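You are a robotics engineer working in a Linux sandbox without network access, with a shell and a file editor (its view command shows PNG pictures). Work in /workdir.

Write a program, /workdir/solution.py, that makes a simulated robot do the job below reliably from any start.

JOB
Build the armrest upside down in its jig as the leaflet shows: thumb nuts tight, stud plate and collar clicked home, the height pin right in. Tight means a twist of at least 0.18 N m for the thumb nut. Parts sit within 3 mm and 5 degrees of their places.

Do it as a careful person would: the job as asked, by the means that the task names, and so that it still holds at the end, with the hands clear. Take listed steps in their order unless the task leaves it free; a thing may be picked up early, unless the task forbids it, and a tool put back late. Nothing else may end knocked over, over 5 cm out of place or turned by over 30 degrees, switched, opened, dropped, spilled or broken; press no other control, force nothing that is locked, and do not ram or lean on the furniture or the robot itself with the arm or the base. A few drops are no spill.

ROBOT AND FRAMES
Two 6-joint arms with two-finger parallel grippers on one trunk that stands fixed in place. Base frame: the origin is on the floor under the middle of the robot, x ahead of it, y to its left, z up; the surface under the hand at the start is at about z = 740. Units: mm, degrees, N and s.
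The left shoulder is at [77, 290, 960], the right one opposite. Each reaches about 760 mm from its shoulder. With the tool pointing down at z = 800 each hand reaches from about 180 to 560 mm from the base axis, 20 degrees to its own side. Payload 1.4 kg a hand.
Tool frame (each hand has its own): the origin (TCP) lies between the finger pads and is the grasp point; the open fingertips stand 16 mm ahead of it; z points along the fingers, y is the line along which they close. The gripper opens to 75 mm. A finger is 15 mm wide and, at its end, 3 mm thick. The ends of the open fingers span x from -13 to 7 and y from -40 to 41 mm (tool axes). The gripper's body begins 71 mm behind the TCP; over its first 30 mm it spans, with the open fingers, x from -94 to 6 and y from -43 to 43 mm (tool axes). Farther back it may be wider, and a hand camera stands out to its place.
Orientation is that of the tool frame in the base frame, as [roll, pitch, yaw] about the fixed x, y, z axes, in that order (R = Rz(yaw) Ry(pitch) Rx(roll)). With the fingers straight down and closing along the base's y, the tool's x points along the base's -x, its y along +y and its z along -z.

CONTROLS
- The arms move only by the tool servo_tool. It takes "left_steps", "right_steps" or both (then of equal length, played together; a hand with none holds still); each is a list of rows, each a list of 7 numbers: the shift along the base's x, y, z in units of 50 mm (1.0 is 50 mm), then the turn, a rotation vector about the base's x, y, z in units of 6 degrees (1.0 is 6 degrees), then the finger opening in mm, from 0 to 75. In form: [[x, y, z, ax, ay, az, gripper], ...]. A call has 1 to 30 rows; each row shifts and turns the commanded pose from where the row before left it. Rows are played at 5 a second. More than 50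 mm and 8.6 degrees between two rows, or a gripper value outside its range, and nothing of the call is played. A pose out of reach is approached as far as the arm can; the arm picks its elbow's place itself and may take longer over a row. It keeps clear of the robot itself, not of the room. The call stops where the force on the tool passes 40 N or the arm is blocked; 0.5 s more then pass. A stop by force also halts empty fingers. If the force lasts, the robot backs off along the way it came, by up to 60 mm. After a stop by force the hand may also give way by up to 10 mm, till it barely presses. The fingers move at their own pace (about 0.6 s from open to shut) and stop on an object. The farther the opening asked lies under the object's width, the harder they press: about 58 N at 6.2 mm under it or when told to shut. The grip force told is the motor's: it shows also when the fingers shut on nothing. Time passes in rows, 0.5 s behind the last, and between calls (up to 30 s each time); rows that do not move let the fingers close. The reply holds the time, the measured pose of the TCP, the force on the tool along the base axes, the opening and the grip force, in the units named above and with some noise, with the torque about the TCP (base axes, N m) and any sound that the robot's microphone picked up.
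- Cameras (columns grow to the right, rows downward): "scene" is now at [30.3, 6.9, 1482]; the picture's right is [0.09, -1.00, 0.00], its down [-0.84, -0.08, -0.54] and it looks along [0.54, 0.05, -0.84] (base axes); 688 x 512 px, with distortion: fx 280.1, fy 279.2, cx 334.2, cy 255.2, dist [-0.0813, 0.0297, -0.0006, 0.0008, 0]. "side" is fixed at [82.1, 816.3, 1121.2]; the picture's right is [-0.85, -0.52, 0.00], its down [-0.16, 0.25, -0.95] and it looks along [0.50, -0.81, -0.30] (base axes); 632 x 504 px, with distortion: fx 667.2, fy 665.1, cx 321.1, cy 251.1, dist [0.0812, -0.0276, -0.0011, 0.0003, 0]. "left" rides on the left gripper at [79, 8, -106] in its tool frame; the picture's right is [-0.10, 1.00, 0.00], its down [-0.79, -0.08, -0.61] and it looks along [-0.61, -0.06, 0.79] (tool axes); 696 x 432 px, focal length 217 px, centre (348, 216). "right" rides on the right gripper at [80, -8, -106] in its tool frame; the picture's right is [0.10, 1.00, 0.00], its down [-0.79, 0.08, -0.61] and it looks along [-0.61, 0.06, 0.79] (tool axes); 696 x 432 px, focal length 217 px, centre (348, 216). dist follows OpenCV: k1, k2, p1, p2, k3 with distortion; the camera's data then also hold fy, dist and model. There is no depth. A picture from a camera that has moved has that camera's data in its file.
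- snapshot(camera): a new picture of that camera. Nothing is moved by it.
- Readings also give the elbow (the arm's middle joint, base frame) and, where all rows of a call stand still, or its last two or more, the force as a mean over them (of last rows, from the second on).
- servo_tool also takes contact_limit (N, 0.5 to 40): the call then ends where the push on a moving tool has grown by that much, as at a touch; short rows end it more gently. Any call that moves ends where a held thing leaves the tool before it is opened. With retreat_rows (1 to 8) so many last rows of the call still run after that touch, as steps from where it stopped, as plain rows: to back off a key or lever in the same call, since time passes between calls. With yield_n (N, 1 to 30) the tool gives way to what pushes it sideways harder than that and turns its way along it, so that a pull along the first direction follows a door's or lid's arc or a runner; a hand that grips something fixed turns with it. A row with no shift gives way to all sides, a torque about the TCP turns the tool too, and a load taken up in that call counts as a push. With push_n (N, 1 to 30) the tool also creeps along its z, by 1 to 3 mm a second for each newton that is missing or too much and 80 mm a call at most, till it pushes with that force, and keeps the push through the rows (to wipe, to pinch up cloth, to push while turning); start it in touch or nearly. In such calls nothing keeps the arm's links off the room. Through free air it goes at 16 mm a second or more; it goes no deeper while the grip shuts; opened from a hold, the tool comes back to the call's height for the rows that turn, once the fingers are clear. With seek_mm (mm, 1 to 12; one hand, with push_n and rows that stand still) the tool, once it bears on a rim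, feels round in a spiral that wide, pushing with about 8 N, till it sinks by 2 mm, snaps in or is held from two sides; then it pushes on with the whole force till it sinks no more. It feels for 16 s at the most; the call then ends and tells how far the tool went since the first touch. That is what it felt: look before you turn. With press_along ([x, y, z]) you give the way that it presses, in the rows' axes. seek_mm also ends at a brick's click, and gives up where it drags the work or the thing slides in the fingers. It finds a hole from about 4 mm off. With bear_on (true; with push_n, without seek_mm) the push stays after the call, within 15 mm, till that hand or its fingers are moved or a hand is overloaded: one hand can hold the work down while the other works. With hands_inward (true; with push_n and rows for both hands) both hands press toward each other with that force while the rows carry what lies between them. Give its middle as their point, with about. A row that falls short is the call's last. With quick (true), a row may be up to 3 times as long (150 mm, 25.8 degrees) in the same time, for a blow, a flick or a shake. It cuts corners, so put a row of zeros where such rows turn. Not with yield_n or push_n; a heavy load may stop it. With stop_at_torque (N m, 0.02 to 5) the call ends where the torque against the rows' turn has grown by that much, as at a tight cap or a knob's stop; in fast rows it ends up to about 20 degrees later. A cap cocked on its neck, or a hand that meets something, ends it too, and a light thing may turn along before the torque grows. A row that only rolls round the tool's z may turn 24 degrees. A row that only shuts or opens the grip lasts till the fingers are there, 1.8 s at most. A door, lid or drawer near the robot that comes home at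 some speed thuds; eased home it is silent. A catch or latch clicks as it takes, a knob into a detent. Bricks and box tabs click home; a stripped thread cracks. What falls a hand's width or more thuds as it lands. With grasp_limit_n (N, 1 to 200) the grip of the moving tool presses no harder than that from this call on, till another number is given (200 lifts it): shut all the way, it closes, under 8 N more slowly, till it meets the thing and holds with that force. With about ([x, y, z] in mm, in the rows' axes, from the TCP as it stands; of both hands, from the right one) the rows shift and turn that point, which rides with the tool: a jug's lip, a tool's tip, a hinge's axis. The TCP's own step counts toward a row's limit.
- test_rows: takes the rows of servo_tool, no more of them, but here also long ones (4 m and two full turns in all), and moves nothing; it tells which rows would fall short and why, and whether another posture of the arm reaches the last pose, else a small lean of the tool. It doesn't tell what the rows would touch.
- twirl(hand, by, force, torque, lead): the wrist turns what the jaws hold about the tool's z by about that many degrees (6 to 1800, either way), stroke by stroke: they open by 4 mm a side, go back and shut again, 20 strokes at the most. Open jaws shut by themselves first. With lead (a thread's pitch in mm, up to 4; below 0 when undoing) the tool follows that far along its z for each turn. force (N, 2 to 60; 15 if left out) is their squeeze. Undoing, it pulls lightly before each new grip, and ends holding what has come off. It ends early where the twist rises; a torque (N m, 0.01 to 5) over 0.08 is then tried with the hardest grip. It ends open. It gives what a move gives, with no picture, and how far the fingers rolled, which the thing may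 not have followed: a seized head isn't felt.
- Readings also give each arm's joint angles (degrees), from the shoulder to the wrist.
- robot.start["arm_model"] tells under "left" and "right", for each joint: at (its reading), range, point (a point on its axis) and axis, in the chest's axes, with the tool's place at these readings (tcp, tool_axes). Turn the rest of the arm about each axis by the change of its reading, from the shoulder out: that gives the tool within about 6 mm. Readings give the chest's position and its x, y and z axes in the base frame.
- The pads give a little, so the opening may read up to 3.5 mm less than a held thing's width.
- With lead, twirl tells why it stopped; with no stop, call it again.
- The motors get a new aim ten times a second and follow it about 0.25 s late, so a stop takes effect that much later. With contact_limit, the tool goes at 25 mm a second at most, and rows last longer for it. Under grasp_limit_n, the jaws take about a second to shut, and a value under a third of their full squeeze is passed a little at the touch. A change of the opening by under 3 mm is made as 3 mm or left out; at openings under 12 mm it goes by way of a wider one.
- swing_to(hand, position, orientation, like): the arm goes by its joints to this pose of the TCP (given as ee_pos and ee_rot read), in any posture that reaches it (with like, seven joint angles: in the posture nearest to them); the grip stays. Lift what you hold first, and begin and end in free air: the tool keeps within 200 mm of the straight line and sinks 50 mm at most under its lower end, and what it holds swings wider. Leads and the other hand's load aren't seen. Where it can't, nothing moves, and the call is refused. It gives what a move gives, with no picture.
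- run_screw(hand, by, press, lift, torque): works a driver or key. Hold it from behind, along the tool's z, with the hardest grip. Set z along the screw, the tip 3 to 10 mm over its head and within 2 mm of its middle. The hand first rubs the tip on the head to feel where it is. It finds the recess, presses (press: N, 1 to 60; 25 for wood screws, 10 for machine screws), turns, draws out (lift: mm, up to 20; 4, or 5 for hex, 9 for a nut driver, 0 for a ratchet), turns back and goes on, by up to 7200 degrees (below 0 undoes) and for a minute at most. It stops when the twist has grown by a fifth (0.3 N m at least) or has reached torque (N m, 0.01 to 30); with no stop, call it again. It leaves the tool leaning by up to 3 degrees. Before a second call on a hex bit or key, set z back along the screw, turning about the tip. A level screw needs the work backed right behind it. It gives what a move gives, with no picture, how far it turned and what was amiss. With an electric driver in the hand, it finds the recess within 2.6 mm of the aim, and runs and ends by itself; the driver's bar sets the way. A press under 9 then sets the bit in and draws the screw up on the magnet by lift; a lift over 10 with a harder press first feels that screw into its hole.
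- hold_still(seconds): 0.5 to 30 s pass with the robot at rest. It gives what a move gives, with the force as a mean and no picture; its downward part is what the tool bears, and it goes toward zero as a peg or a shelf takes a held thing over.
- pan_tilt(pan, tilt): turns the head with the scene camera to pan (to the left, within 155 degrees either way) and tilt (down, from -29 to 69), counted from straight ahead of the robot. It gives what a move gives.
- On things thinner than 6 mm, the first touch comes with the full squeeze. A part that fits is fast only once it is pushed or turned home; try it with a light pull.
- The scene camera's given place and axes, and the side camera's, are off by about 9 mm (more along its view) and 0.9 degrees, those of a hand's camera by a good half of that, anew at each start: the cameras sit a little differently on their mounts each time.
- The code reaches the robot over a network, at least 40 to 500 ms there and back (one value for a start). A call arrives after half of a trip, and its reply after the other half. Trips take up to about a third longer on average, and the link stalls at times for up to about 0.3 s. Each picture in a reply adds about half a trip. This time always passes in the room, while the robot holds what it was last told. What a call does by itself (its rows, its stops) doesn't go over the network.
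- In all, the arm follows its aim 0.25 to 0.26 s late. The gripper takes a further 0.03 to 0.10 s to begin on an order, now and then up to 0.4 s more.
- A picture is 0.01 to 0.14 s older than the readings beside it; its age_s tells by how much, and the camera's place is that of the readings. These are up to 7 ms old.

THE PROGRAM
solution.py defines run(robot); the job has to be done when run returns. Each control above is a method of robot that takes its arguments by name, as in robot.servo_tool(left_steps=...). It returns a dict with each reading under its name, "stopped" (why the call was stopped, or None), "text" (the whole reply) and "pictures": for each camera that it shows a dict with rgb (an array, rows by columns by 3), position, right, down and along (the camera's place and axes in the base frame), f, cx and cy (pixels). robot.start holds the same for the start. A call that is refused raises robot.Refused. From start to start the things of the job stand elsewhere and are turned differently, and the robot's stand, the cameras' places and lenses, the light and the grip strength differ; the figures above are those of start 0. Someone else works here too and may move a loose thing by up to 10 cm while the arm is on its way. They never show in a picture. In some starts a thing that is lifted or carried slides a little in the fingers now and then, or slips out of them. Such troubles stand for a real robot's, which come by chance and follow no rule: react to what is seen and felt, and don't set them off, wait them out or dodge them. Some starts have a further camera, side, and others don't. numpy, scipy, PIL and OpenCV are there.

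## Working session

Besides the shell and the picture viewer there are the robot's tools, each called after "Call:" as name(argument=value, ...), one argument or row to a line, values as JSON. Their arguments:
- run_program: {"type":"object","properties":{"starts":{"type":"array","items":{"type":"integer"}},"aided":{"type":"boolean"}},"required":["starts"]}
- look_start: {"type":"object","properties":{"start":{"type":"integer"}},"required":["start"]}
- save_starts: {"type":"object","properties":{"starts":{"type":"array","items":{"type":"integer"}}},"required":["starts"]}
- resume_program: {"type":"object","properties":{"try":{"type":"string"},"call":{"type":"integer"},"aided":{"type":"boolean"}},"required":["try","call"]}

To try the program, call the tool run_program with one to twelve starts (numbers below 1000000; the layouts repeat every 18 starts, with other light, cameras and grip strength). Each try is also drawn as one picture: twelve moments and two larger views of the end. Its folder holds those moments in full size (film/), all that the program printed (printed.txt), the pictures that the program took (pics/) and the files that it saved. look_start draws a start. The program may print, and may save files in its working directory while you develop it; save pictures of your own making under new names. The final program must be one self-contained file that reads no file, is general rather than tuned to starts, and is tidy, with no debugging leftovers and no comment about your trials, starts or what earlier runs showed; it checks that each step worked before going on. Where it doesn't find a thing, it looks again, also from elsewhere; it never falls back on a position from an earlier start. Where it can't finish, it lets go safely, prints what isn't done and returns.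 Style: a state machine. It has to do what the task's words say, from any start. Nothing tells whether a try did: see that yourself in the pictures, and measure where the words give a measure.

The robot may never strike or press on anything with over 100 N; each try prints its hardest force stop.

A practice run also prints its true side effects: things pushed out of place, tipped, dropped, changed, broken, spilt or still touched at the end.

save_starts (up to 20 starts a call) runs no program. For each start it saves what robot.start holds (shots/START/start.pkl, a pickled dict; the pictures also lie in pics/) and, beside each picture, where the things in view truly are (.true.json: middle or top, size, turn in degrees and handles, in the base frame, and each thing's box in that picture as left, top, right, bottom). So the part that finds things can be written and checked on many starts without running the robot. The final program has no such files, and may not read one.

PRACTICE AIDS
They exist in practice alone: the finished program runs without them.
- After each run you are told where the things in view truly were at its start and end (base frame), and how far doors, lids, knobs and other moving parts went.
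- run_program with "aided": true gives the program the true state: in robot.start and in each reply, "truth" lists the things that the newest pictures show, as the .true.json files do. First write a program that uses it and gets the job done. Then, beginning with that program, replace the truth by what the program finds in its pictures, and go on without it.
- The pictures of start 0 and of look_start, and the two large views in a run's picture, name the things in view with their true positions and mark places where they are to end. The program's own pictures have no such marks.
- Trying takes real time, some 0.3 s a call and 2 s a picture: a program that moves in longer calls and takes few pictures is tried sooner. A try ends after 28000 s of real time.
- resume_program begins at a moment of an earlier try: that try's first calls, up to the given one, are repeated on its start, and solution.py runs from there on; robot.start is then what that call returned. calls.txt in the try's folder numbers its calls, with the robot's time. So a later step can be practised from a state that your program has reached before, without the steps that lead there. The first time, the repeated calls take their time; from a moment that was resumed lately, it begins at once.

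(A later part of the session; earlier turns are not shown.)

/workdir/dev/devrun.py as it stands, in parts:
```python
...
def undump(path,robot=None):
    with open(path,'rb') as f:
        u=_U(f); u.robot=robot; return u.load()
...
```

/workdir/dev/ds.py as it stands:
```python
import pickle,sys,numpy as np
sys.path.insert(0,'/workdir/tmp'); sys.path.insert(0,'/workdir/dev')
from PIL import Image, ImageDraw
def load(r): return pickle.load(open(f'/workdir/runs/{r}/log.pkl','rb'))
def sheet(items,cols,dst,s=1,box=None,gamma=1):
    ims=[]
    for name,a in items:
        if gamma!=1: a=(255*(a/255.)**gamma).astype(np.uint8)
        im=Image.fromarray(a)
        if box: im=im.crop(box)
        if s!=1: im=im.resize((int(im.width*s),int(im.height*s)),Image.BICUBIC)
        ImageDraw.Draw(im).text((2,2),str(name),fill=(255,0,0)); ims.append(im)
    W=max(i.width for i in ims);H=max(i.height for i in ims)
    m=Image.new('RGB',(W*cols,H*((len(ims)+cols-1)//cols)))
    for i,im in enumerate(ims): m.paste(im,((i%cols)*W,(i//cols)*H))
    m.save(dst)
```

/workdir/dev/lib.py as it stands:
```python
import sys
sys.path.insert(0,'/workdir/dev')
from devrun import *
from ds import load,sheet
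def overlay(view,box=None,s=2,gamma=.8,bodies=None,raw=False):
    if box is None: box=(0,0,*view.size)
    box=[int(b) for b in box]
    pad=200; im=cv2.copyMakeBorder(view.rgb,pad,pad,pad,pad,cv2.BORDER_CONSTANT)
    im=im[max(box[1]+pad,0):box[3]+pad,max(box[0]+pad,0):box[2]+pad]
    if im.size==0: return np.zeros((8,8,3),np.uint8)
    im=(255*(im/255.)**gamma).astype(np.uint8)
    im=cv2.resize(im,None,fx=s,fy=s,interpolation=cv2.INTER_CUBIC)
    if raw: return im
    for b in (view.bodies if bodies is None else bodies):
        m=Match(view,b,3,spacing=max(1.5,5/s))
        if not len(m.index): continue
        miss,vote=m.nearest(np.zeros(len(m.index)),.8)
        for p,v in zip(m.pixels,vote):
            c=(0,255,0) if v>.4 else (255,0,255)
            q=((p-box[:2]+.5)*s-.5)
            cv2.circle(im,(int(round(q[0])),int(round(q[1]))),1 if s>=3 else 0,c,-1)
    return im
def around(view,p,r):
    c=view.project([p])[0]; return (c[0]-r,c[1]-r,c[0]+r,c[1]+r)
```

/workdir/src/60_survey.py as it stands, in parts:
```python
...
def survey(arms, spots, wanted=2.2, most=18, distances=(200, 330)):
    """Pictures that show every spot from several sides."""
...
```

Call:
run_program(
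  starts=[0,17],
)

```text
start 0: the program ran to its end; ended at 93 s after 53 calls; force stops 0; side effects: none; picture: runs/008_start0/film.png
truly, at the start (base frame, mm): arm pad middle [615.0, 75.0, 753.0], turned 73.0 degrees; glide strip middle [608.0, 325.0, 760.0], turned -91.0 degrees; arm column middle [517.0, 351.0, 796.0], turned -119.0 degrees; spacer middle [582.0, -268.0, 752.0], turned -125.0 degrees; slide liner middle [396.0, -79.0, 760.0], turned -33.0 degrees; spacer middle [620.0, -169.0, 752.0], turned -123.0 degrees; slide liner middle [547.0, -176.0, 768.0], turned -26.0 degrees; seat bracket middle [551.0, -325.0, 767.0], turned -8.0 degrees; height pin middle [593.0, -225.0, 770.0], turned -90.0 degrees; stud plate middle [417.0, 357.0, 767.0], turned -94.0 degrees; thumb nut middle [453.0, -124.0, 761.0], turned -2.0 degrees; thumb nut middle [413.0, -325.0, 760.0], turned -90.0 degrees; column collar middle [465.0, -278.0, 759.0], turned -89.0 degrees
truly, at the end (base frame, mm): arm pad middle [615.0, 75.0, 753.0], turned 73.0 degrees; glide strip middle [608.0, 325.0, 760.0], turned -91.0 degrees; arm column middle [517.0, 351.0, 796.0], turned -119.0 degrees; spacer middle [582.0, -268.0, 752.0], turned -125.0 degrees; slide liner middle [396.0, -79.0, 760.0], turned -33.0 degrees; spacer middle [620.0, -169.0, 752.0], turned -123.0 degrees; slide liner middle [547.0, -176.0, 768.0], turned -26.0 degrees; seat bracket middle [551.0, -325.0, 767.0], turned -8.0 degrees; height pin middle [593.0, -225.0, 770.0], turned -90.0 degrees; stud plate middle [417.0, 357.0, 767.0], turned -94.0 degrees; thumb nut middle [453.0, -124.0, 761.0], turned -2.0 degrees; thumb nut middle [413.0, -325.0, 760.0], turned -90.0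 degrees; column collar middle [465.0, -278.0, 759.0], turned -89.0 degrees; lever paddle middle [473.0, 624.0, 768.0], turned 90.0 degrees; height lever middle [413.0, 645.0, 771.0], turned 180.0 degrees; spring guide middle [543.0, 550.0, 756.0], turned -90.0 degrees
18 views 53 calls 23 pics 8 cpu

start 17: the program ran to its end; ended at 124 s after 54 calls; force stops 0; side effects: none; picture: runs/008_start17/film.png
truly, at the start (base frame, mm): arm pad middle [337.0, -187.0, 753.0], turned 63.0 degrees; glide strip middle [730.0, -129.0, 760.0], turned -136.0 degrees; arm column middle [672.0, -41.0, 796.0], turned 45.0 degrees; spacer middle [248.0, -329.0, 752.0], turned -137.0 degrees; slide liner middle [303.0, -389.0, 768.0], turned -56.0 degrees; spacer middle [341.0, -424.0, 752.0], turned 98.0 degrees; slide liner middle [395.0, -479.0, 768.0], turned 29.0 degrees; seat bracket middle [246.0, -602.0, 751.0], turned 84.0 degrees; height pin middle [332.0, -508.0, 770.0], turned -135.0 degrees; stud plate middle [603.0, -2.0, 772.0], turned -135.0 degrees; thumb nut middle [205.0, -348.0, 760.0], turned 169.0 degrees; thumb nut middle [133.0, -451.0, 760.0], turned -135.0 degrees; column collar middle [239.0, -449.0, 759.0], turned -101.0 degrees; leaflet middle [607.0, -491.0, 873.0], turned -133.0 degrees
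truly, at the end (base frame, mm): arm pad middle [337.0, -187.0, 753.0], turned 63.0 degrees; glide strip middle [730.0, -129.0, 760.0], turned -136.0 degrees; arm column middle [672.0, -41.0, 796.0], turned 45.0 degrees; spacer middle [248.0, -329.0, 752.0], turned -137.0 degrees; slide liner middle [303.0, -389.0, 768.0], turned -56.0 degrees; spacer middle [341.0, -424.0, 752.0], turned 98.0 degrees; slide liner middle [395.0, -479.0, 768.0], turned 29.0 degrees; seat bracket middle [246.0, -602.0, 751.0], turned 84.0 degrees; height pin middle [332.0, -508.0, 770.0], turned -135.0 degrees; stud plate middle [603.0, -2.0, 772.0], turned -135.0 degrees; thumb nut middle [205.0, -348.0, 760.0], turned 169.0 degrees; thumb nut middle [133.0, -451.0, 760.0], turned -135.0 degrees; column collar middle [239.0, -449.0, 759.0], turned -101.0 degrees; spring guide middle [844.0, 76.0, 756.0], turned -135.0 degrees; lever paddle middle [846.0, 177.0, 768.0], turned 45.0 degrees; tilt spring middle [900.0, 132.0, 768.0], turned -135.0 degrees
17 views 54 calls 23 pics 8 cpu
```

```bash
cd /workdir; grep -v servo runs/008_start0/log.txt; grep -v servo runs/008_start17/log.txt; grep servo runs/008_start0/log.txt | cut -c1-200 | head -20
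```

```text
[   9     10     1] mount True [ 3.51 -4.82  1.39 -0.17 -0.19 -0.03]
[  15     14     1] mount True [-3.99 -2.87 -5.61 -0.26 -0.48 -0.3 ]
[  17     18     1] look left q0.58 miss [ 5.16  5.4   0.13 -1.48  1.71  0.87] sd [0.25 0.15 0.16 0.03 0.09 0.03]
[  19     23     2] look left q0.57 miss [ 1.93  2.7   4.26  0.2   0.47 -0.03] sd [0.34 0.23 0.15 0.05 0.1  0.03]
[  21     27     2] look left q0.62 miss [-0.26  2.15 -0.25 -0.31  0.08 -0.17] sd [0.33 0.53 0.33 0.13 0.1  0.06]
[  23     30     3] look right q0.64 miss [-3.48 -7.53  1.1   2.56  2.27 -4.08] sd [0.38 0.38 0.44 0.06 0.14 0.04]
[  25     34     3] look right q0.79 miss [-2.17 -1.9  -1.09  0.57 -1.03  0.51] sd [0.36 0.28 0.5  0.1  0.09 0.08]
[  27     37     3] look left q0.64 miss [-1.87 -0.25  0.77  0.19 -0.09  0.12] sd [0.47 0.36 0.38 0.1  0.15 0.05]
[  29     40     4] look right q0.63 miss [ 0.81 -1.98 -1.37 -0.12  0.37  0.07] sd [0.28 0.33 0.18 0.09 0.09 0.05]
[  31     42     4] look left q0.60 miss [-0.69  1.09 -1.14  0.03  0.04 -0.09] sd [0.3  0.44 0.25 0.12 0.1  0.07]
[  33     46     4] look right q0.69 miss [-0.04 -0.45  1.11 -0.36  0.06 -0.  ] sd [0.59 0.59 0.73 0.09 0.2  0.07]
[  35     49     5] look left q0.60 miss [-0.08 -0.96 -0.18  0.23 -0.09 -0.08] sd [0.49 0.55 0.71 0.09 0.12 0.06]
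[  37     53     5] look right q0.83 miss [ 2.69  0.56 -1.72 -0.27  0.09  0.11] sd [0.59 0.59 0.56 0.25 0.21 0.13]
[  39     57     5] look right q0.63 miss [ 0.5  -0.13 -0.23  0.29 -0.1  -0.12] sd [0.15 0.23 0.24 0.08 0.09 0.03]
[  41     61     6] look left q0.70 miss [ 0.99  1.54 -0.25 -0.22 -0.16 -0.23] sd [0.6  0.61 0.41 0.12 0.17 0.14]
[  43     65     6] look right q0.71 miss [ 0.36  0.94  0.54 -0.59 -0.12  0.19] sd [1.05 0.79 1.58 0.17 0.27 0.11]
[  45     70     6] look right q0.59 miss [ 3.43  0.03  1.85 -0.13 -0.13 -0.35] sd [0.31 0.61 0.56 0.11 0.12 0.09]
[  48     80     7] look left q0.58 miss [-1.85  2.25  0.46 -0.26  0.33  0.2 ] sd [0.62 0.83 0.65 0.11 0.14 0.06]
[  51     87     7] look right q0.78 miss [-0.8  -0.57  0.03 -0.03 -0.11  0.  ] sd [0.53 0.34 0.64 0.19 0.16 0.11]
[  53     93     8] look right q0.67 miss [-0.62 -0.23  0.11 -0.06  0.08  0.12] sd [0.68 0.71 0.74 0.18 0.24 0.12]
[   9     14     1] mount True [-3.4  -1.57  7.91 -0.23 -0.15  0.45]
[  15     21     1] mount True [ -0.59   0.44 -13.88   0.12  -0.09   0.17]
[  17     25     1] look right q0.67 miss [ -4.17 -11.96  -1.07  -2.43  -1.09  -1.06] sd [0.38 0.41 0.59 0.06 0.16 0.05]
[  19     28     2] look right q0.65 miss [-0.73 -0.46  1.9   0.22  0.52  0.13] sd [0.25 0.22 0.16 0.04 0.09 0.03]
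[  21     32     2] look right q0.67 miss [-0.57 -0.57  0.61 -0.36 -0.02  0.49] sd [0.5  0.41 0.34 0.12 0.13 0.12]
[  23     39     2] look left q0.62 miss [-12.91  -5.56   7.85   1.95  -1.2   -2.1 ] sd [0.8  0.98 0.62 0.21 0.14 0.12]
[  25     43     3] look right q0.76 miss [ 1.65 -2.07 -0.82  0.39  0.32  0.03] sd [0.36 0.4  0.61 0.15 0.09 0.08]
[  27     48     3] look right q0.60 miss [ 2.98 -1.86 -0.55  0.03  0.7  -0.05] sd [0.44 0.36 0.27 0.07 0.13 0.06]
[  30     55     3] LOOK left FAILED
[  32     59     4] look left q0.56 miss [-0.9   3.01 -0.43  0.17  0.07 -0.35] sd [0.39 0.56 0.73 0.09 0.11 0.07]
[  34     63     4] look right q0.53 miss [ 0.1  -0.22 -2.34  0.39  0.2   0.19] sd [0.85 0.83 1.06 0.25 0.28 0.18]
[  36     69     4] look right q0.61 miss [-0.57  0.78 -0.6  -0.21  0.25 -0.08] sd [0.23 0.2  0.2  0.05 0.07 0.04]
[  38     73     5] look right q0.78 miss [-0.91  0.84  1.17  0.71 -0.11  0.55] sd [0.57 0.38 0.57 0.15 0.21 0.07]
[  40     81     5] look right q0.84 miss [ 1.57 -2.07 -1.23 -0.29  0.07 -0.19] sd [0.93 0.47 1.91 0.3  0.21 0.27]
[  43     91     6] look left q0.60 miss [ 1.38  2.32 -0.14 -0.08 -0.11 -0.17] sd [0.47 0.53 0.48 0.12 0.12 0.07]
[  45     95     6] look right q0.70 miss [ 0.04  0.38 -0.52 -0.25  0.04  0.03] sd [0.38 0.32 0.4  0.06 0.11 0.04]
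[  47    100     6] look left q0.60 miss [ 1.57  1.98  1.86 -0.    1.09  0.43] sd [0.45 0.67 0.55 0.09 0.13 0.06]
[  50    111     7] look right q0.75 miss [-0.24 -0.42 -1.38  0.09  0.17  0.17] sd [0.26 0.29 0.3  0.1  0.1  0.06]
[  52    118     7] look right q0.68 miss [ 0.31  0.29  0.84 -0.09  0.14  0.05] sd [0.29 0.42 0.41 0.13 0.12 0.05]
[  54    123     8] look right q0.46 miss [ 1.75  2.26 -1.57 -0.11  0.22 -0.17] sd [1.21 0.79 1.67 0.27 0.36 0.22]
[   1      3     1]     servo l 11 [-64.1  257.95   4.24  -0.08   0.37  25.2 ] g 75.0  -> [246.9 387.4 969.2] F [1.4 0.2 0.8] T [ 0.01 -0.03  0.01] gap 74.9 0.1 left joints allow a turn about the tool
[   2      5     1]     servo r 8 [ -56.78 -180.57  -11.83   -0.79   -6.82   -5.2 ] g 75.0  -> [ 247.8 -316.3  988.3] F [2.5 0.5 1.5] T [ 0.    0.04 -0.01] gap 74.9 0.1 right joints allow a turn about
[   4      7     1]     servo l 1 [0. 0. 0. 0. 0. 0.] g 30.0  -> [245.2 387.2 968.9] F [1.7 0.  0.4] T [-0.02  0.03  0.01] gap 30.4 0.1 left joints allow a turn about the tool's z of: [120.0, -120.0]
[   5      8     1]     servo l 2 [0. 0. 0. 0. 0. 0.] g 30.0  -> [245.2 387.2 968.9] F [1.3 0.5 1.4] T [ 0.02  0.02 -0.01] gap 30.4 0.0 left joints allow a turn about the tool's z of: [120.0, -120.0]
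[   7      9     1]     servo l 1 [0. 0. 0. 0. 0. 0.] g 75.0  -> [245.5 387.3 968.7] F [-1.1  0.1 -1.5] T [-0.01 -0.01  0.01] gap 74.9 0.1 left joints allow a turn about the tool's z of: [120.0, -120.
[   8     10     1]     servo l 2 [0. 0. 0. 0. 0. 0.] g 75.0  -> [245.5 387.3 968.7] F [-1.1 -0.7  0.2] T [-0.02 -0.02 -0.02] gap 74.9 0.1 left joints allow a turn about the tool's z of: [120.0, -120.
[  10     11     1]     servo r 1 [0. 0. 0. 0. 0. 0.] g 30.0  -> [ 248.  -317.   988.2] F [-0.5 -0.3 -0.5] T [ 0.    0.   -0.02] gap 30.4 0.1 right joints allow a turn about the tool's z of: [130.0, -
[  11     12     1]     servo r 2 [0. 0. 0. 0. 0. 0.] g 30.0  -> [ 248.  -317.   988.2] F [-0.5  0.3 -1.1] T [0.04 0.   0.  ] gap 30.4 0.1 right joints allow a turn about the tool's z of: [130.0, -130
[  13     13     1]     servo r 1 [0. 0. 0. 0. 0. 0.] g 75.0  -> [ 247.9 -317.   988.2] F [-0.3  0.3 -0.7] T [ 0.    0.02 -0.03] gap 74.5 0.1 right joints allow a turn about the tool's z of: [130.0, -
[  14     14     1]     servo r 2 [0. 0. 0. 0. 0. 0.] g 75.0  -> [ 248.  -317.   988.2] F [-0.6  0.3 -0.3] T [ 0.02 -0.01  0.  ] gap 74.5 0.1 right joints allow a turn about the tool's z of: [130.0, -
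[  16     18     1]     servo l 13 [ 243.03 -206.43  -74.27    1.29  -24.75  -28.89] g 75.0  -> [486.7 180.6 894.6] F [-4.2  1.5  0.3] T [-0.03  0.03 -0.02] gap 74.9 0.0 left joints allow a turn about
[  18     23     2]     servo l 20 [ -56.21 -225.7     5.82   58.26   12.7  -127.91] g 75.0  -> [432.8 -45.8 900.8] F [ 1.1 -1.6 -0.1] T [ 0.    0.02 -0.01] gap 74.9 0.1 left joints allow a turn about
[  20     27     2]     servo l 15 [ 33.06 411.14   6.14 -25.02   8.68  46.63] g 75.0  -> [464.3 367.2 905.9] F [3.2 0.2 0.4] T [0.01 0.02 0.  ] gap 74.9 0.0 left joints allow a turn about the tool's 
[  22     30     2]     servo r 12 [ 85.76 271.41 -88.62   9.57   2.59  -8.89] g 75.0  -> [333.8 -46.2 900.3] F [-0.3  0.6  0.2] T [-0.01 -0.04 -0.02] gap 74.5 0.1 right joints allow a turn about the 
[  24     34     3]     servo r 14 [  44.9  -231.95   -3.93  -17.75   22.43   90.9 ] g 75.0  -> [ 378.4 -275.7  894.8] F [-3.8 -1.   0. ] T [-0.02 -0.05 -0.01] gap 74.5 0.1 right joints allow a turn a
[  26     37     3]     servo l 9 [-17.   -63.41 -12.27   5.11  -1.01  50.71] g 75.0  -> [448.1 302.4 895.1] F [-0.2  0.5  0.2] T [ 0.02  0.   -0.02] gap 74.9 0.1 left joints allow a turn about the to
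[  28     40     4]     servo r 9 [125.86  75.14   8.98  30.8  -24.04  39.75] g 75.0  -> [ 504.1 -201.4  905.1] F [-1.4  0.2  1.8] T [-0.03  0.   -0.04] gap 74.5 0.0 right joints allow a turn about th
[  30     42     4]     servo l 6 [ 78.5  -95.06   3.21   2.21  -3.11 -33.52] g 75.0  -> [527.9 207.2 898.3] F [-3.5  2.3  0. ] T [ 0.03 -0.01  0.01] gap 74.9 0.1 left joints allow a turn about the to
[  32     46     4]     servo r 16 [-204.41    3.96    7.96    0.81   32.03 -108.33] g 75.0  -> [ 301.  -197.3  911.7] F [ 2.1  0.6 -0.2] T [0.   0.   0.04] gap 74.5 0.1 right joints allow a turn abou
[  34     49     5]     servo l 11 [-214.14  100.26    0.15    3.79   -1.36   67.06] g 75.0  -> [312.3 307.1 897.2] F [ 0.1 -1.   0.2] T [-0.01  0.02 -0.02] gap 74.9 0.1 left joints allow a turn about
```

```bash
cd /workdir; cat > tmp/sv.py <<'E'
import sys; sys.path.insert(0,'dev')
from lib import *
d=undump(f'runs/{sys.argv[1]}/survey.pkl'); a,b=int(sys.argv[2]),int(sys.argv[3])
sheet([(v.n,overlay(v,s=1,gamma=.7)) for v in d['views'][a:b]],3,'tmp/a.png')
E
timeout 100 python tmp/sv.py 008_start0 0 12
```

```text
(no output)
```

View /workdir/tmp/a.png

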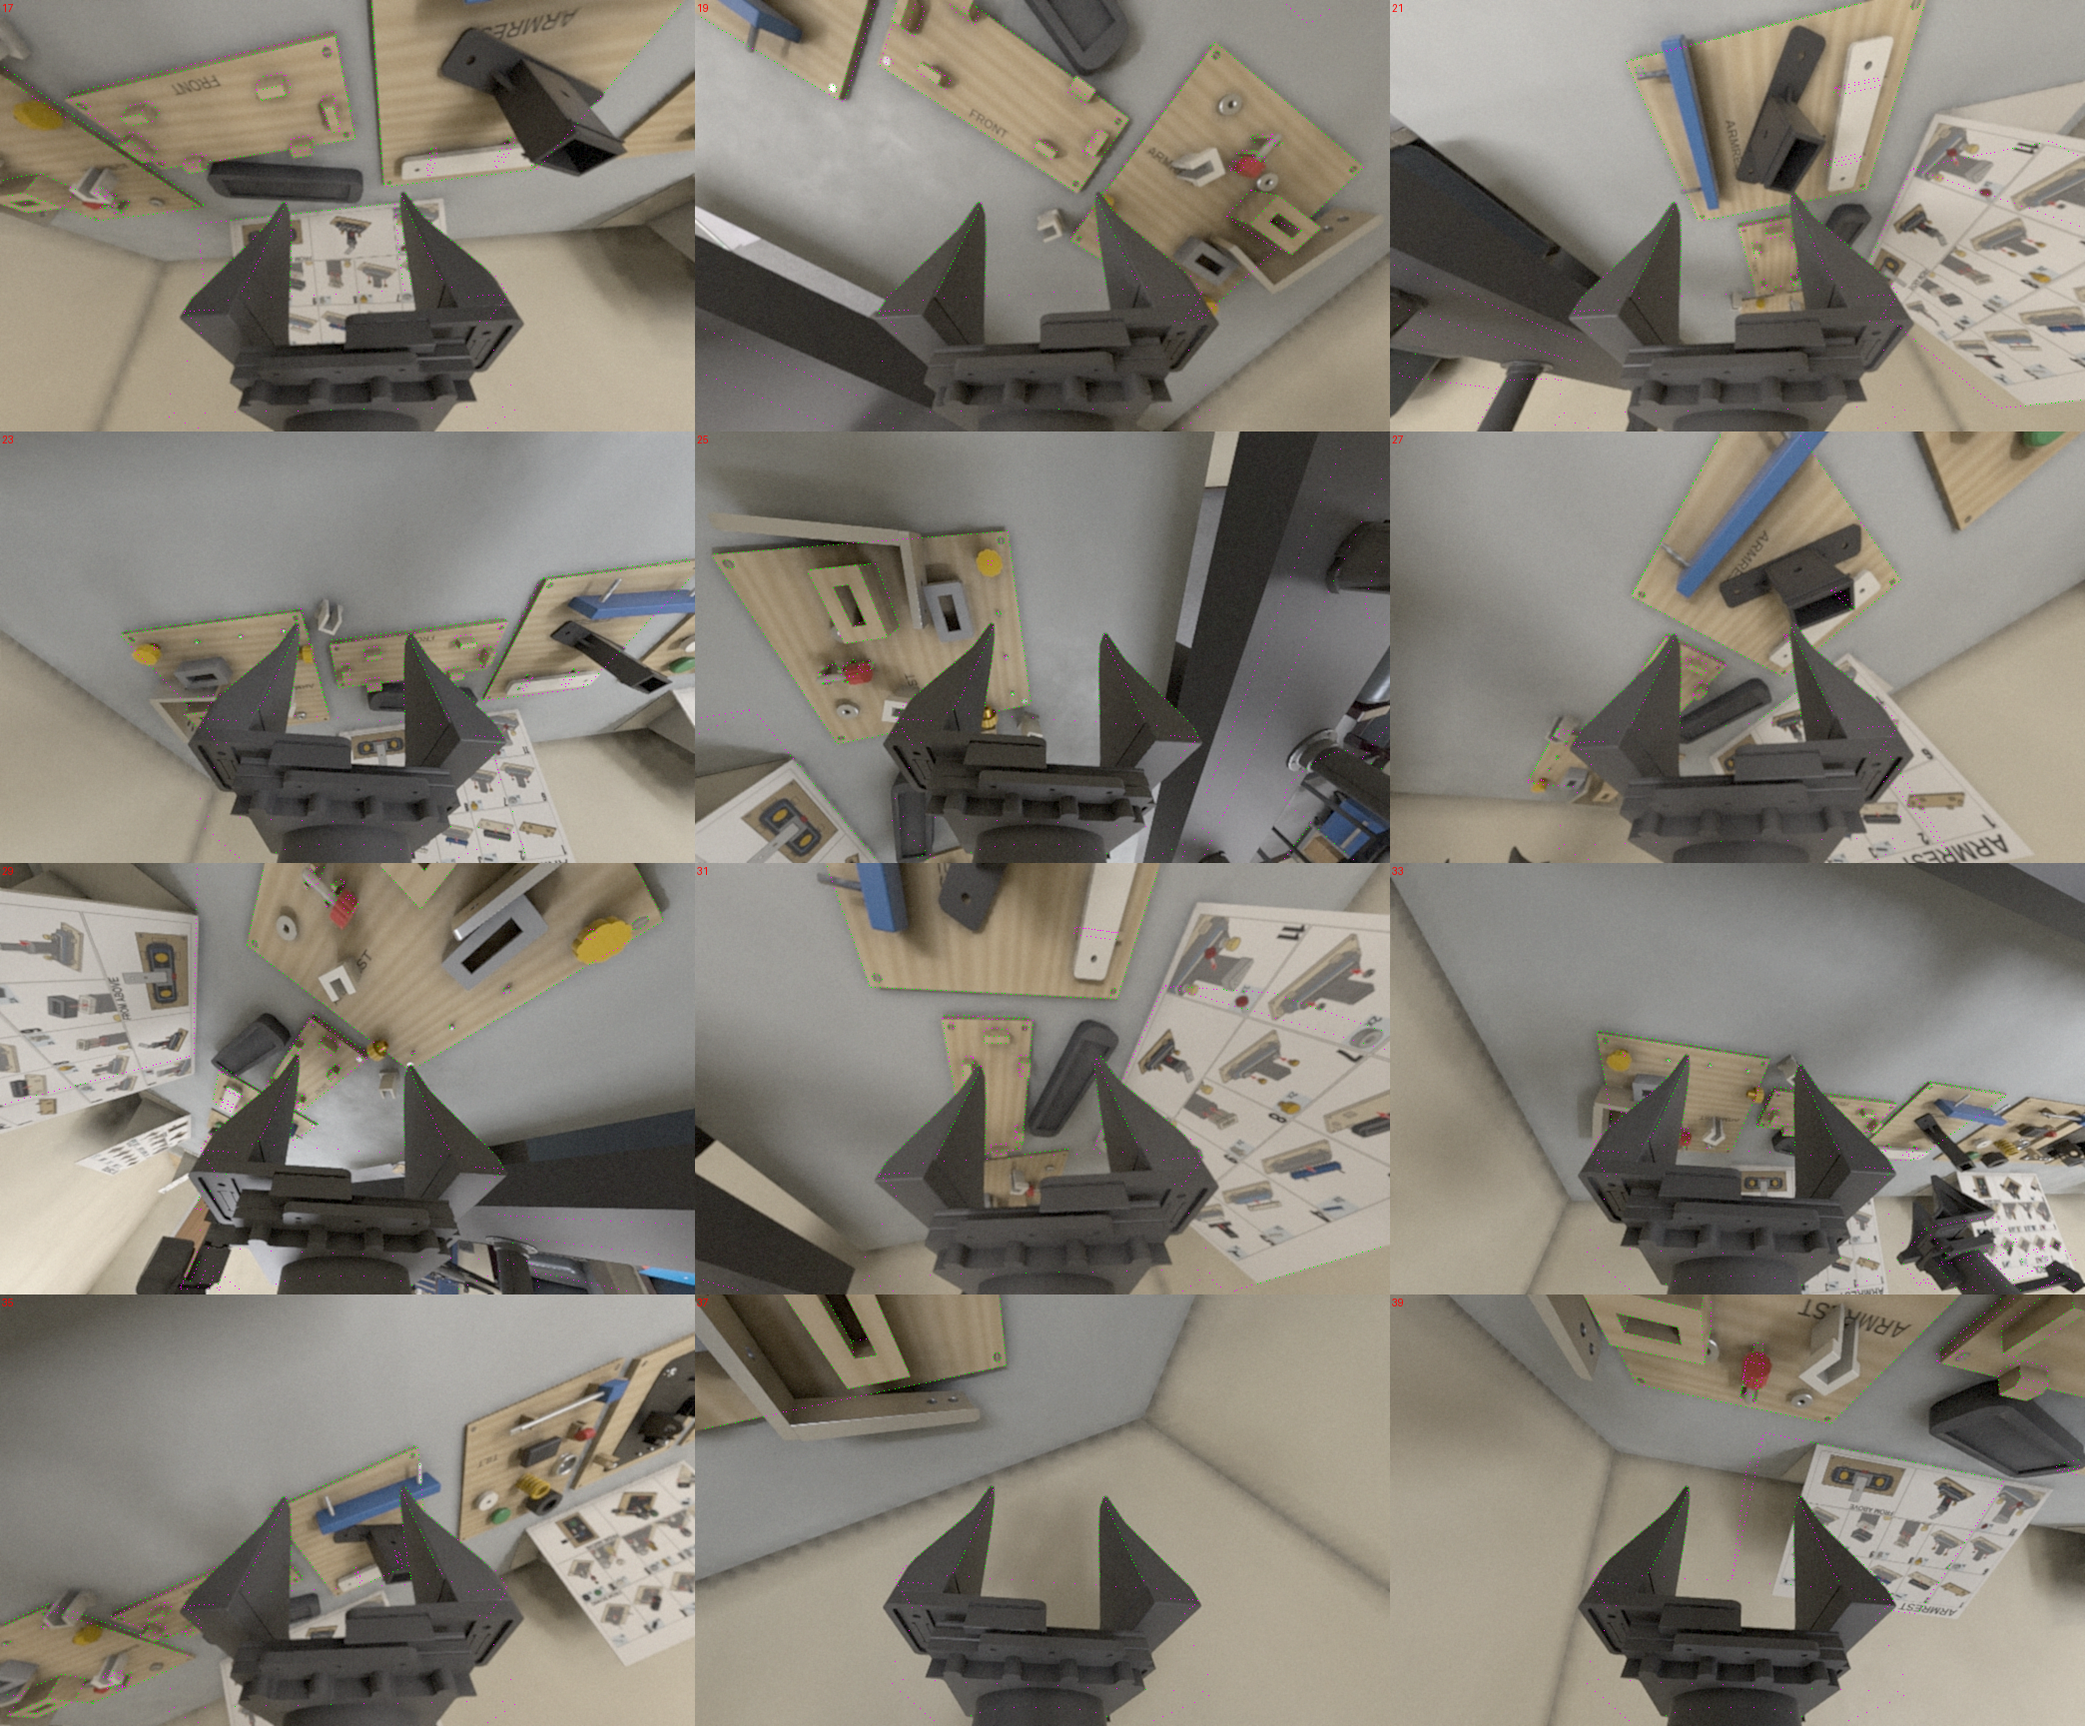

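Call:
run_program(
  starts=[1,2,3,4,5,6,7,8],
  aided=true,
)

```text
start 1: the program ran to its end; ended at 83 s after 53 calls; force stops 0; side effects: none; picture: runs/009_start1/film.png
truly, at the start (base frame, mm): arm pad middle [629.0, 59.0, 753.0], turned 93.0 degrees; glide strip middle [608.0, 325.0, 760.0], turned -91.0 degrees; arm column middle [533.0, 331.0, 796.0], turned -91.0 degrees; spacer middle [471.0, -146.0, 752.0], turned -44.0 degrees; slide liner middle [517.0, -199.0, 768.0], turned 23.0 degrees; spacer middle [518.0, -133.0, 752.0], turned -50.0 degrees; slide liner middle [616.0, -153.0, 768.0], turned -43.0 degrees; seat bracket middle [609.0, -336.0, 767.0], turned 115.0 degrees; height pin middle [593.0, -225.0, 770.0], turned -90.0 degrees; stud plate middle [417.0, 316.0, 767.0], turned -76.0 degrees; thumb nut middle [413.0, -265.0, 760.0], turned -90.0 degrees; thumb nut middle [413.0, -325.0, 760.0], turned -90.0 degrees; column collar middle [491.0, -288.0, 759.0], turned 70.0 degrees
truly, at the end (base frame, mm): arm pad middle [629.0, 59.0, 753.0], turned 93.0 degrees; glide strip middle [608.0, 325.0, 760.0], turned -91.0 degrees; arm column middle [533.0, 331.0, 796.0], turned -91.0 degrees; spacer middle [471.0, -146.0, 752.0], turned -44.0 degrees; slide liner middle [517.0, -199.0, 768.0], turned 23.0 degrees; spacer middle [518.0, -133.0, 752.0], turned -50.0 degrees; slide liner middle [616.0, -153.0, 768.0], turned -43.0 degrees; seat bracket middle [609.0, -336.0, 767.0], turned 115.0 degrees; height pin middle [593.0, -225.0, 770.0], turned -90.0 degrees; stud plate middle [417.0, 316.0, 767.0], turned -76.0 degrees; thumb nut middle [413.0, -265.0, 760.0], turned -90.0 degrees; thumb nut middle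 [413.0, -325.0, 760.0], turned -90.0 degrees; column collar middle [491.0, -288.0, 759.0], turned 70.0 degrees; spring guide middle [543.0, 550.0, 756.0], turned -90.0 degrees; knob cap middle [608.0, 590.0, 756.0], turned -90.0 degrees; tilt spring middle [543.0, 630.0, 768.0], turned -90.0 degrees
18 views 53 calls 23 pics 8 cpu

start 2: the program ran to its end; ended at 88 s after 54 calls; force stops 0; side effects: none; picture: runs/009_start2/film.png
truly, at the start (base frame, mm): arm pad middle [303.0, -114.0, 753.0], turned 49.0 degrees; glide strip middle [608.0, 275.0, 760.0], turned -91.0 degrees; arm column middle [502.0, 278.0, 796.0], turned -93.0 degrees; spacer middle [531.0, -288.0, 752.0], turned -164.0 degrees; slide liner middle [497.0, -209.0, 768.0], turned 142.0 degrees; spacer middle [548.0, -222.0, 752.0], turned 81.0 degrees; slide liner middle [609.0, -206.0, 768.0], turned 77.0 degrees; seat bracket middle [567.0, -57.0, 753.0], turned -101.0 degrees; height pin middle [593.0, -275.0, 770.0], turned -90.0 degrees; stud plate middle [439.0, 272.0, 772.0], turned -93.0 degrees; thumb nut middle [413.0, -315.0, 760.0], turned -90.0 degrees; thumb nut middle [413.0, -375.0, 760.0], turned -90.0 degrees; column collar middle [471.0, -283.0, 759.0], turned -114.0 degrees
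truly, at the end (base frame, mm): arm pad middle [303.0, -114.0, 753.0], turned 49.0 degrees; glide strip middle [608.0, 275.0, 760.0], turned -91.0 degrees; arm column middle [502.0, 278.0, 796.0], turned -93.0 degrees; spacer middle [531.0, -288.0, 752.0], turned -164.0 degrees; slide liner middle [497.0, -209.0, 768.0], turned 142.0 degrees; spacer middle [548.0, -222.0, 752.0], turned 81.0 degrees; slide liner middle [609.0, -206.0, 768.0], turned 77.0 degrees; seat bracket middle [567.0, -57.0, 753.0], turned -101.0 degrees; height pin middle [593.0, -275.0, 770.0], turned -90.0 degrees; stud plate middle [439.0, 272.0, 772.0], turned -93.0 degrees; thumb nut middle [413.0, -315.0, 760.0], turned -90.0 degrees; thumb nut middle [413.0, -375.0, 760.0], turned -90.0 degrees; column collar middle [471.0, -283.0, 759.0], turned -114.0 degrees; leaflet middle [776.0, -28.0, 873.0], turned -88.0 degrees; height lever middle [413.0, 595.0, 771.0], turned 180.0 degrees; lever paddle middle [473.0, 574.0, 768.0], turned 90.0 degrees
18 views 54 calls 23 pics 8 cpu

start 3: the program ran to its end; ended at 104 s after 53 calls; force stops 0; side effects: none; picture: runs/009_start3/film.png
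truly, at the start (base frame, mm): arm pad middle [677.0, 9.0, 753.0], turned -88.0 degrees; glide strip middle [608.0, 325.0, 760.0], turned -91.0 degrees; arm column middle [521.0, 357.0, 796.0], turned -64.0 degrees; spacer middle [440.0, -158.0, 752.0], turned -173.0 degrees; slide liner middle [504.0, -153.0, 768.0], turned -110.0 degrees; spacer middle [487.0, -202.0, 752.0], turned -1.0 degrees; slide liner middle [580.0, -165.0, 768.0], turned -43.0 degrees; seat bracket middle [608.0, -360.0, 751.0], turned -7.0 degrees; height pin middle [593.0, -225.0, 770.0], turned -90.0 degrees; stud plate middle [428.0, 325.0, 772.0], turned -90.0 degrees; thumb nut middle [413.0, -265.0, 760.0], turned -90.0 degrees; thumb nut middle [441.0, -315.0, 760.0], turned -58.0 degrees; column collar middle [502.0, -269.0, 759.0], turned -92.0 degrees
truly, at the end (base frame, mm): arm pad middle [677.0, 9.0, 753.0], turned -88.0 degrees; glide strip middle [608.0, 325.0, 760.0], turned -91.0 degrees; arm column middle [521.0, 357.0, 796.0], turned -64.0 degrees; spacer middle [440.0, -158.0, 752.0], turned -173.0 degrees; slide liner middle [504.0, -153.0, 768.0], turned -110.0 degrees; spacer middle [487.0, -202.0, 752.0], turned -1.0 degrees; slide liner middle [580.0, -165.0, 768.0], turned -43.0 degrees; seat bracket middle [608.0, -360.0, 751.0], turned -7.0 degrees; height pin middle [593.0, -225.0, 770.0], turned -90.0 degrees; stud plate middle [428.0, 325.0, 772.0], turned -90.0 degrees; thumb nut middle [413.0, -265.0, 760.0], turned -90.0 degrees; thumb nut middle [441.0, -315.0, 760.0], turned -58.0 degrees; column collar middle [502.0, -269.0, 759.0], turned -92.0 degrees; spring guide middle [543.0, 550.0, 756.0], turned -90.0 degrees; lever paddle middle [473.0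, 624.0, 768.0], turned 90.0 degrees; height lever middle [413.0, 645.0, 771.0], turned 180.0 degrees
18 views 53 calls 23 pics 8 cpu

start 4: the program ran to its end; ended at 103 s after 54 calls; force stops 0; side effects: none; picture: runs/009_start4/film.png
truly, at the start (base frame, mm): arm pad middle [298.0, -51.0, 753.0], turned -80.0 degrees; glide strip middle [608.0, 225.0, 760.0], turned -91.0 degrees; arm column middle [531.0, 223.0, 796.0], turned -95.0 degrees; spacer middle [628.0, -260.0, 752.0], turned -39.0 degrees; slide liner middle [576.0, -260.0, 768.0], turned 30.0 degrees; spacer middle [528.0, -237.0, 752.0], turned 166.0 degrees; slide liner middle [496.0, -290.0, 768.0], turned -119.0 degrees; seat bracket middle [577.0, -438.0, 751.0], turned 134.0 degrees; height pin middle [593.0, -325.0, 770.0], turned -90.0 degrees; stud plate middle [422.0, 226.0, 767.0], turned 116.0 degrees; thumb nut middle [413.0, -365.0, 760.0], turned -90.0 degrees; thumb nut middle [413.0, -425.0, 760.0], turned -90.0 degrees; column collar middle [504.0, -377.0, 759.0], turned -95.0 degrees
truly, at the end (base frame, mm): arm pad middle [298.0, -51.0, 753.0], turned -80.0 degrees; glide strip middle [608.0, 225.0, 760.0], turned -91.0 degrees; arm column middle [531.0, 223.0, 796.0], turned -95.0 degrees; spacer middle [628.0, -260.0, 752.0], turned -39.0 degrees; slide liner middle [576.0, -260.0, 768.0], turned 30.0 degrees; spacer middle [528.0, -237.0, 752.0], turned 166.0 degrees; slide liner middle [496.0, -290.0, 768.0], turned -119.0 degrees; seat bracket middle [577.0, -438.0, 751.0], turned 134.0 degrees; height pin middle [593.0, -325.0, 770.0], turned -90.0 degrees; stud plate middle [422.0, 226.0, 767.0], turned 116.0 degrees; thumb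 nut middle [413.0, -365.0, 760.0], turned -90.0 degrees; thumb nut middle [413.0, -425.0, 760.0], turned -90.0 degrees; column collar middle [504.0, -377.0, 759.0], turned -95.0 degrees; spring guide middle [543.0, 450.0, 756.0], turned -90.0 degrees; knob cap middle [608.0, 490.0, 756.0], turned -90.0 degrees; leaflet middle [795.0, -73.0, 873.0], turned -85.0 degrees
18 views 54 calls 23 pics 8 cpu

start 5: the program ran to its end; ended at 94 s after 54 calls; force stops 0; side effects: none; picture: runs/009_start5/film.png
truly, at the start (base frame, mm): arm pad middle [634.0, 40.0, 753.0], turned -97.0 degrees; glide strip middle [608.0, 325.0, 760.0], turned -91.0 degrees; arm column middle [532.0, 324.0, 796.0], turned -97.0 degrees; spacer middle [477.0, -157.0, 752.0], turned 168.0 degrees; slide liner middle [520.0, -198.0, 760.0], turned -30.0 degrees; spacer middle [544.0, -236.0, 752.0], turned -93.0 degrees; slide liner middle [592.0, -323.0, 768.0], turned 76.0 degrees; seat bracket middle [613.0, -131.0, 760.0], turned 75.0 degrees; height pin middle [593.0, -225.0, 770.0], turned -90.0 degrees; stud plate middle [436.0, 330.0, 772.0], turned -91.0 degrees; thumb nut middle [413.0, -265.0, 760.0], turned -90.0 degrees; thumb nut middle [413.0, -325.0, 760.0], turned -90.0 degrees; column collar middle [487.0, -233.0, 759.0], turned -105.0 degrees; lever paddle middle [473.0, 624.0, 768.0], turned 90.0 degrees; height lever middle [413.0, 645.0, 771.0], turned 180.0 degrees; spring guide middle [543.0, 550.0, 756.0], turned -90.0 degrees
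truly, at the end (base frame, mm): arm pad middle [634.0, 40.0, 753.0], turned -97.0 degrees; glide strip middle [608.0, 325.0, 760.0], turned -91.0 degrees; arm column middle [532.0, 324.0, 796.0], turned -97.0 degrees; spacer middle [477.0, -157.0, 752.0], turned 168.0 degrees; slide liner middle [520.0, -198.0, 760.0], turned -30.0 degrees; spacer middle [544.0, -236.0, 752.0], turned -93.0 degrees; slide liner middle [592.0, -323.0, 768.0], turned 76.0 degrees; seat bracket middle [613.0, -131.0, 760.0], turned 75.0 degrees; height pin middle [593.0, -225.0, 770.0], turned -90.0 degrees; stud plate middle [436.0, 330.0, 772.0], turned -91.0 degrees; thumb nut middle [413.0, -265.0, 760.0], turned -90.0 degrees; thumb nut middle [413.0, -325.0, 760.0], turned -90.0 degrees; column collar middle [487.0, -233.0, 759.0], turned -105.0 degrees; lever paddle middle [473.0, 624.0, 768.0], turned 90.0 degrees; height lever middle [413.0, 645.0, 771.0], turned 180.0 degrees; spring guide middle [543.0, 550.0, 756.0], turned -90.0 degrees
17 views 54 calls 23 pics 8 cpu

start 6: the program ran to its end; ended at 106 s after 56 calls; force stops 0; side effects: none; picture: runs/009_start6/film.png
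truly, at the start (base frame, mm): arm pad middle [364.0, -2.0, 753.0], turned -137.0 degrees; glide strip middle [658.0, 275.0, 760.0], turned -91.0 degrees; arm column middle [591.0, 303.0, 796.0], turned -84.0 degrees; spacer middle [483.0, -255.0, 752.0], turned 41.0 degrees; slide liner middle [559.0, -216.0, 768.0], turned 77.0 degrees; spacer middle [618.0, -220.0, 752.0], turned 93.0 degrees; slide liner middle [481.0, -189.0, 768.0], turned -141.0 degrees; seat bracket middle [666.0, -177.0, 764.0], turned -67.0 degrees; height pin middle [643.0, -275.0, 770.0], turned -90.0 degrees; stud plate middle [465.0, 229.0, 767.0], turned 81.0 degrees; thumb nut middle [463.0, -315.0, 760.0], turned -90.0 degrees; thumb nut middle [463.0, -375.0, 760.0], turned -90.0 degrees; column collar middle [551.0, -289.0, 759.0], turned -94.0 degrees
truly, at the end (base frame, mm): arm pad middle [364.0, -2.0, 753.0], turned -137.0 degrees; glide strip middle [658.0, 275.0, 760.0], turned -91.0 degrees; arm column middle [591.0, 303.0, 796.0], turned -84.0 degrees; spacer middle [483.0, -255.0, 752.0], turned 41.0 degrees; slide liner middle [559.0, -216.0, 768.0], turned 77.0 degrees; spacer middle [618.0, -220.0, 752.0], turned 93.0 degrees; slide liner middle [481.0, -189.0, 768.0], turned -141.0 degrees; seat bracket middle [666.0, -177.0, 764.0], turned -67.0 degrees; height pin middle [643.0, -275.0, 770.0], turned -90.0 degrees; stud plate middle [465.0, 229.0, 767.0], turned 81.0 degrees; thumb nut middle [463.0, -315.0, 760.0], turned -90.0 degrees; thumb nut middle [463.0, -375.0, 760.0], turned -90.0 degrees; column collar middle [551.0, -289.0, 759.0], turned -94.0 degrees; spring guide middle [593.0, 500.0, 756.0], turned -90.0 degrees; knob cap middle [658.0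, 540.0, 756.0], turned -90.0 degrees; tilt spring middle [593.0, 580.0, 768.0], turned -90.0 degrees
18 views 56 calls 23 pics 7 cpu

start 7: the program ran to its end; ended at 118 s after 52 calls; force stops 0; side effects: none; picture: runs/009_start7/film.png
truly, at the start (base frame, mm): arm pad middle [335.0, -56.0, 753.0], turned 71.0 degrees; glide strip middle [608.0, 225.0, 760.0], turned -91.0 degrees; arm column middle [522.0, 225.0, 796.0], turned -92.0 degrees; spacer middle [664.0, -282.0, 749.0], turned -108.0 degrees; slide liner middle [414.0, -281.0, 768.0], turned -132.0 degrees; spacer middle [572.0, -245.0, 752.0], turned -29.0 degrees; slide liner middle [585.0, -373.0, 768.0], turned -86.0 degrees; seat bracket middle [684.0, -482.0, 767.0], turned 57.0 degrees; height pin middle [593.0, -325.0, 770.0], turned -90.0 degrees; stud plate middle [459.0, 214.0, 767.0], turned 86.0 degrees; thumb nut middle [478.0, -267.0, 760.0], turned 48.0 degrees; thumb nut middle [422.0, -392.0, 760.0], turned 82.0 degrees; column collar middle [488.0, -376.0, 759.0], turned -66.0 degrees
truly, at the end (base frame, mm): arm pad middle [335.0, -56.0, 753.0], turned 71.0 degrees; glide strip middle [608.0, 225.0, 760.0], turned -91.0 degrees; arm column middle [522.0, 225.0, 796.0], turned -92.0 degrees; spacer middle [664.0, -282.0, 749.0], turned -108.0 degrees; slide liner middle [414.0, -281.0, 768.0], turned -132.0 degrees; spacer middle [572.0, -245.0, 752.0], turned -29.0 degrees; slide liner middle [585.0, -373.0, 768.0], turned -86.0 degrees; seat bracket middle [684.0, -482.0, 767.0], turned 57.0 degrees; height pin middle [593.0, -325.0, 770.0], turned -90.0 degrees; stud plate middle [459.0, 214.0, 767.0], turned 86.0 degrees; thumb nut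 middle [478.0, -267.0, 760.0], turned 48.0 degrees; thumb nut middle [422.0, -392.0, 760.0], turned 82.0 degrees; column collar middle [488.0, -376.0, 759.0], turned -66.0 degrees; spring guide middle [543.0, 450.0, 756.0], turned -90.0 degrees; lever paddle middle [473.0, 524.0, 768.0], turned 90.0 degrees; height lever middle [413.0, 545.0, 771.0], turned 180.0 degrees
18 views 52 calls 23 pics 9 cpu

start 8: the program ran to its end; ended at 93 s after 53 calls; force stops 0; side effects: none; picture: runs/009_start8/film.png
truly, at the start (base frame, mm): arm pad middle [702.0, -22.0, 753.0], turned -105.0 degrees; glide strip middle [658.0, 275.0, 760.0], turned -91.0 degrees; arm column middle [573.0, 249.0, 796.0], turned -109.0 degrees; spacer middle [575.0, -271.0, 752.0], turned 132.0 degrees; slide liner middle [525.0, -219.0, 768.0], turned 81.0 degrees; spacer middle [475.0, -219.0, 752.0], turned -146.0 degrees; slide liner middle [521.0, -270.0, 768.0], turned 117.0 degrees; seat bracket middle [455.0, -103.0, 764.0], turned 127.0 degrees; height pin middle [643.0, -275.0, 770.0], turned -90.0 degrees; stud plate middle [485.0, 329.0, 767.0], turned 87.0 degrees; thumb nut middle [463.0, -315.0, 760.0], turned -90.0 degrees; thumb nut middle [463.0, -375.0, 760.0], turned -90.0 degrees; column collar middle [529.0, -353.0, 759.0], turned -97.0 degrees; height lever middle [463.0, 595.0, 771.0], turned 180.0 degrees; lever paddle middle [523.0, 574.0, 768.0], turned 90.0 degrees; spring guide middle [593.0, 500.0, 756.0], turned -90.0 degrees
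truly, at the end (base frame, mm): arm pad middle [702.0, -22.0, 753.0], turned -105.0 degrees; glide strip middle [658.0, 275.0, 760.0], turned -91.0 degrees; arm column middle [573.0, 249.0, 796.0], turned -109.0 degrees; spacer middle [575.0, -271.0, 752.0], turned 132.0 degrees; slide liner middle [525.0, -219.0, 768.0], turned 81.0 degrees; spacer middle [475.0, -219.0, 752.0], turned -146.0 degrees; slide liner middle [521.0, -270.0, 768.0], turned 117.0 degrees; seat bracket middle [455.0, -103.0, 764.0], turned 127.0 degrees; height pin middle [643.0, -275.0, 770.0], turned -90.0 degrees; stud plate middle [485.0, 329.0, 767.0], turned 87.0 degrees; thumb nut middle [463.0, -315.0, 760.0], turned -90.0 degrees; thumb nut middle [463.0, -375.0, 760.0], turned -90.0 degrees; column collar middle [529.0, -353.0, 759.0], turned -97.0 degrees; spring guide middle [593.0, 500.0, 756.0], turned -90.0 degrees; knob cap middle [658.0, 540.0, 756.0], turned -90.0 degrees; leaflet middle [872.0, 0.0, 873.0], turned -90.0 degrees
17 views 53 calls 23 pics 7 cpu
```

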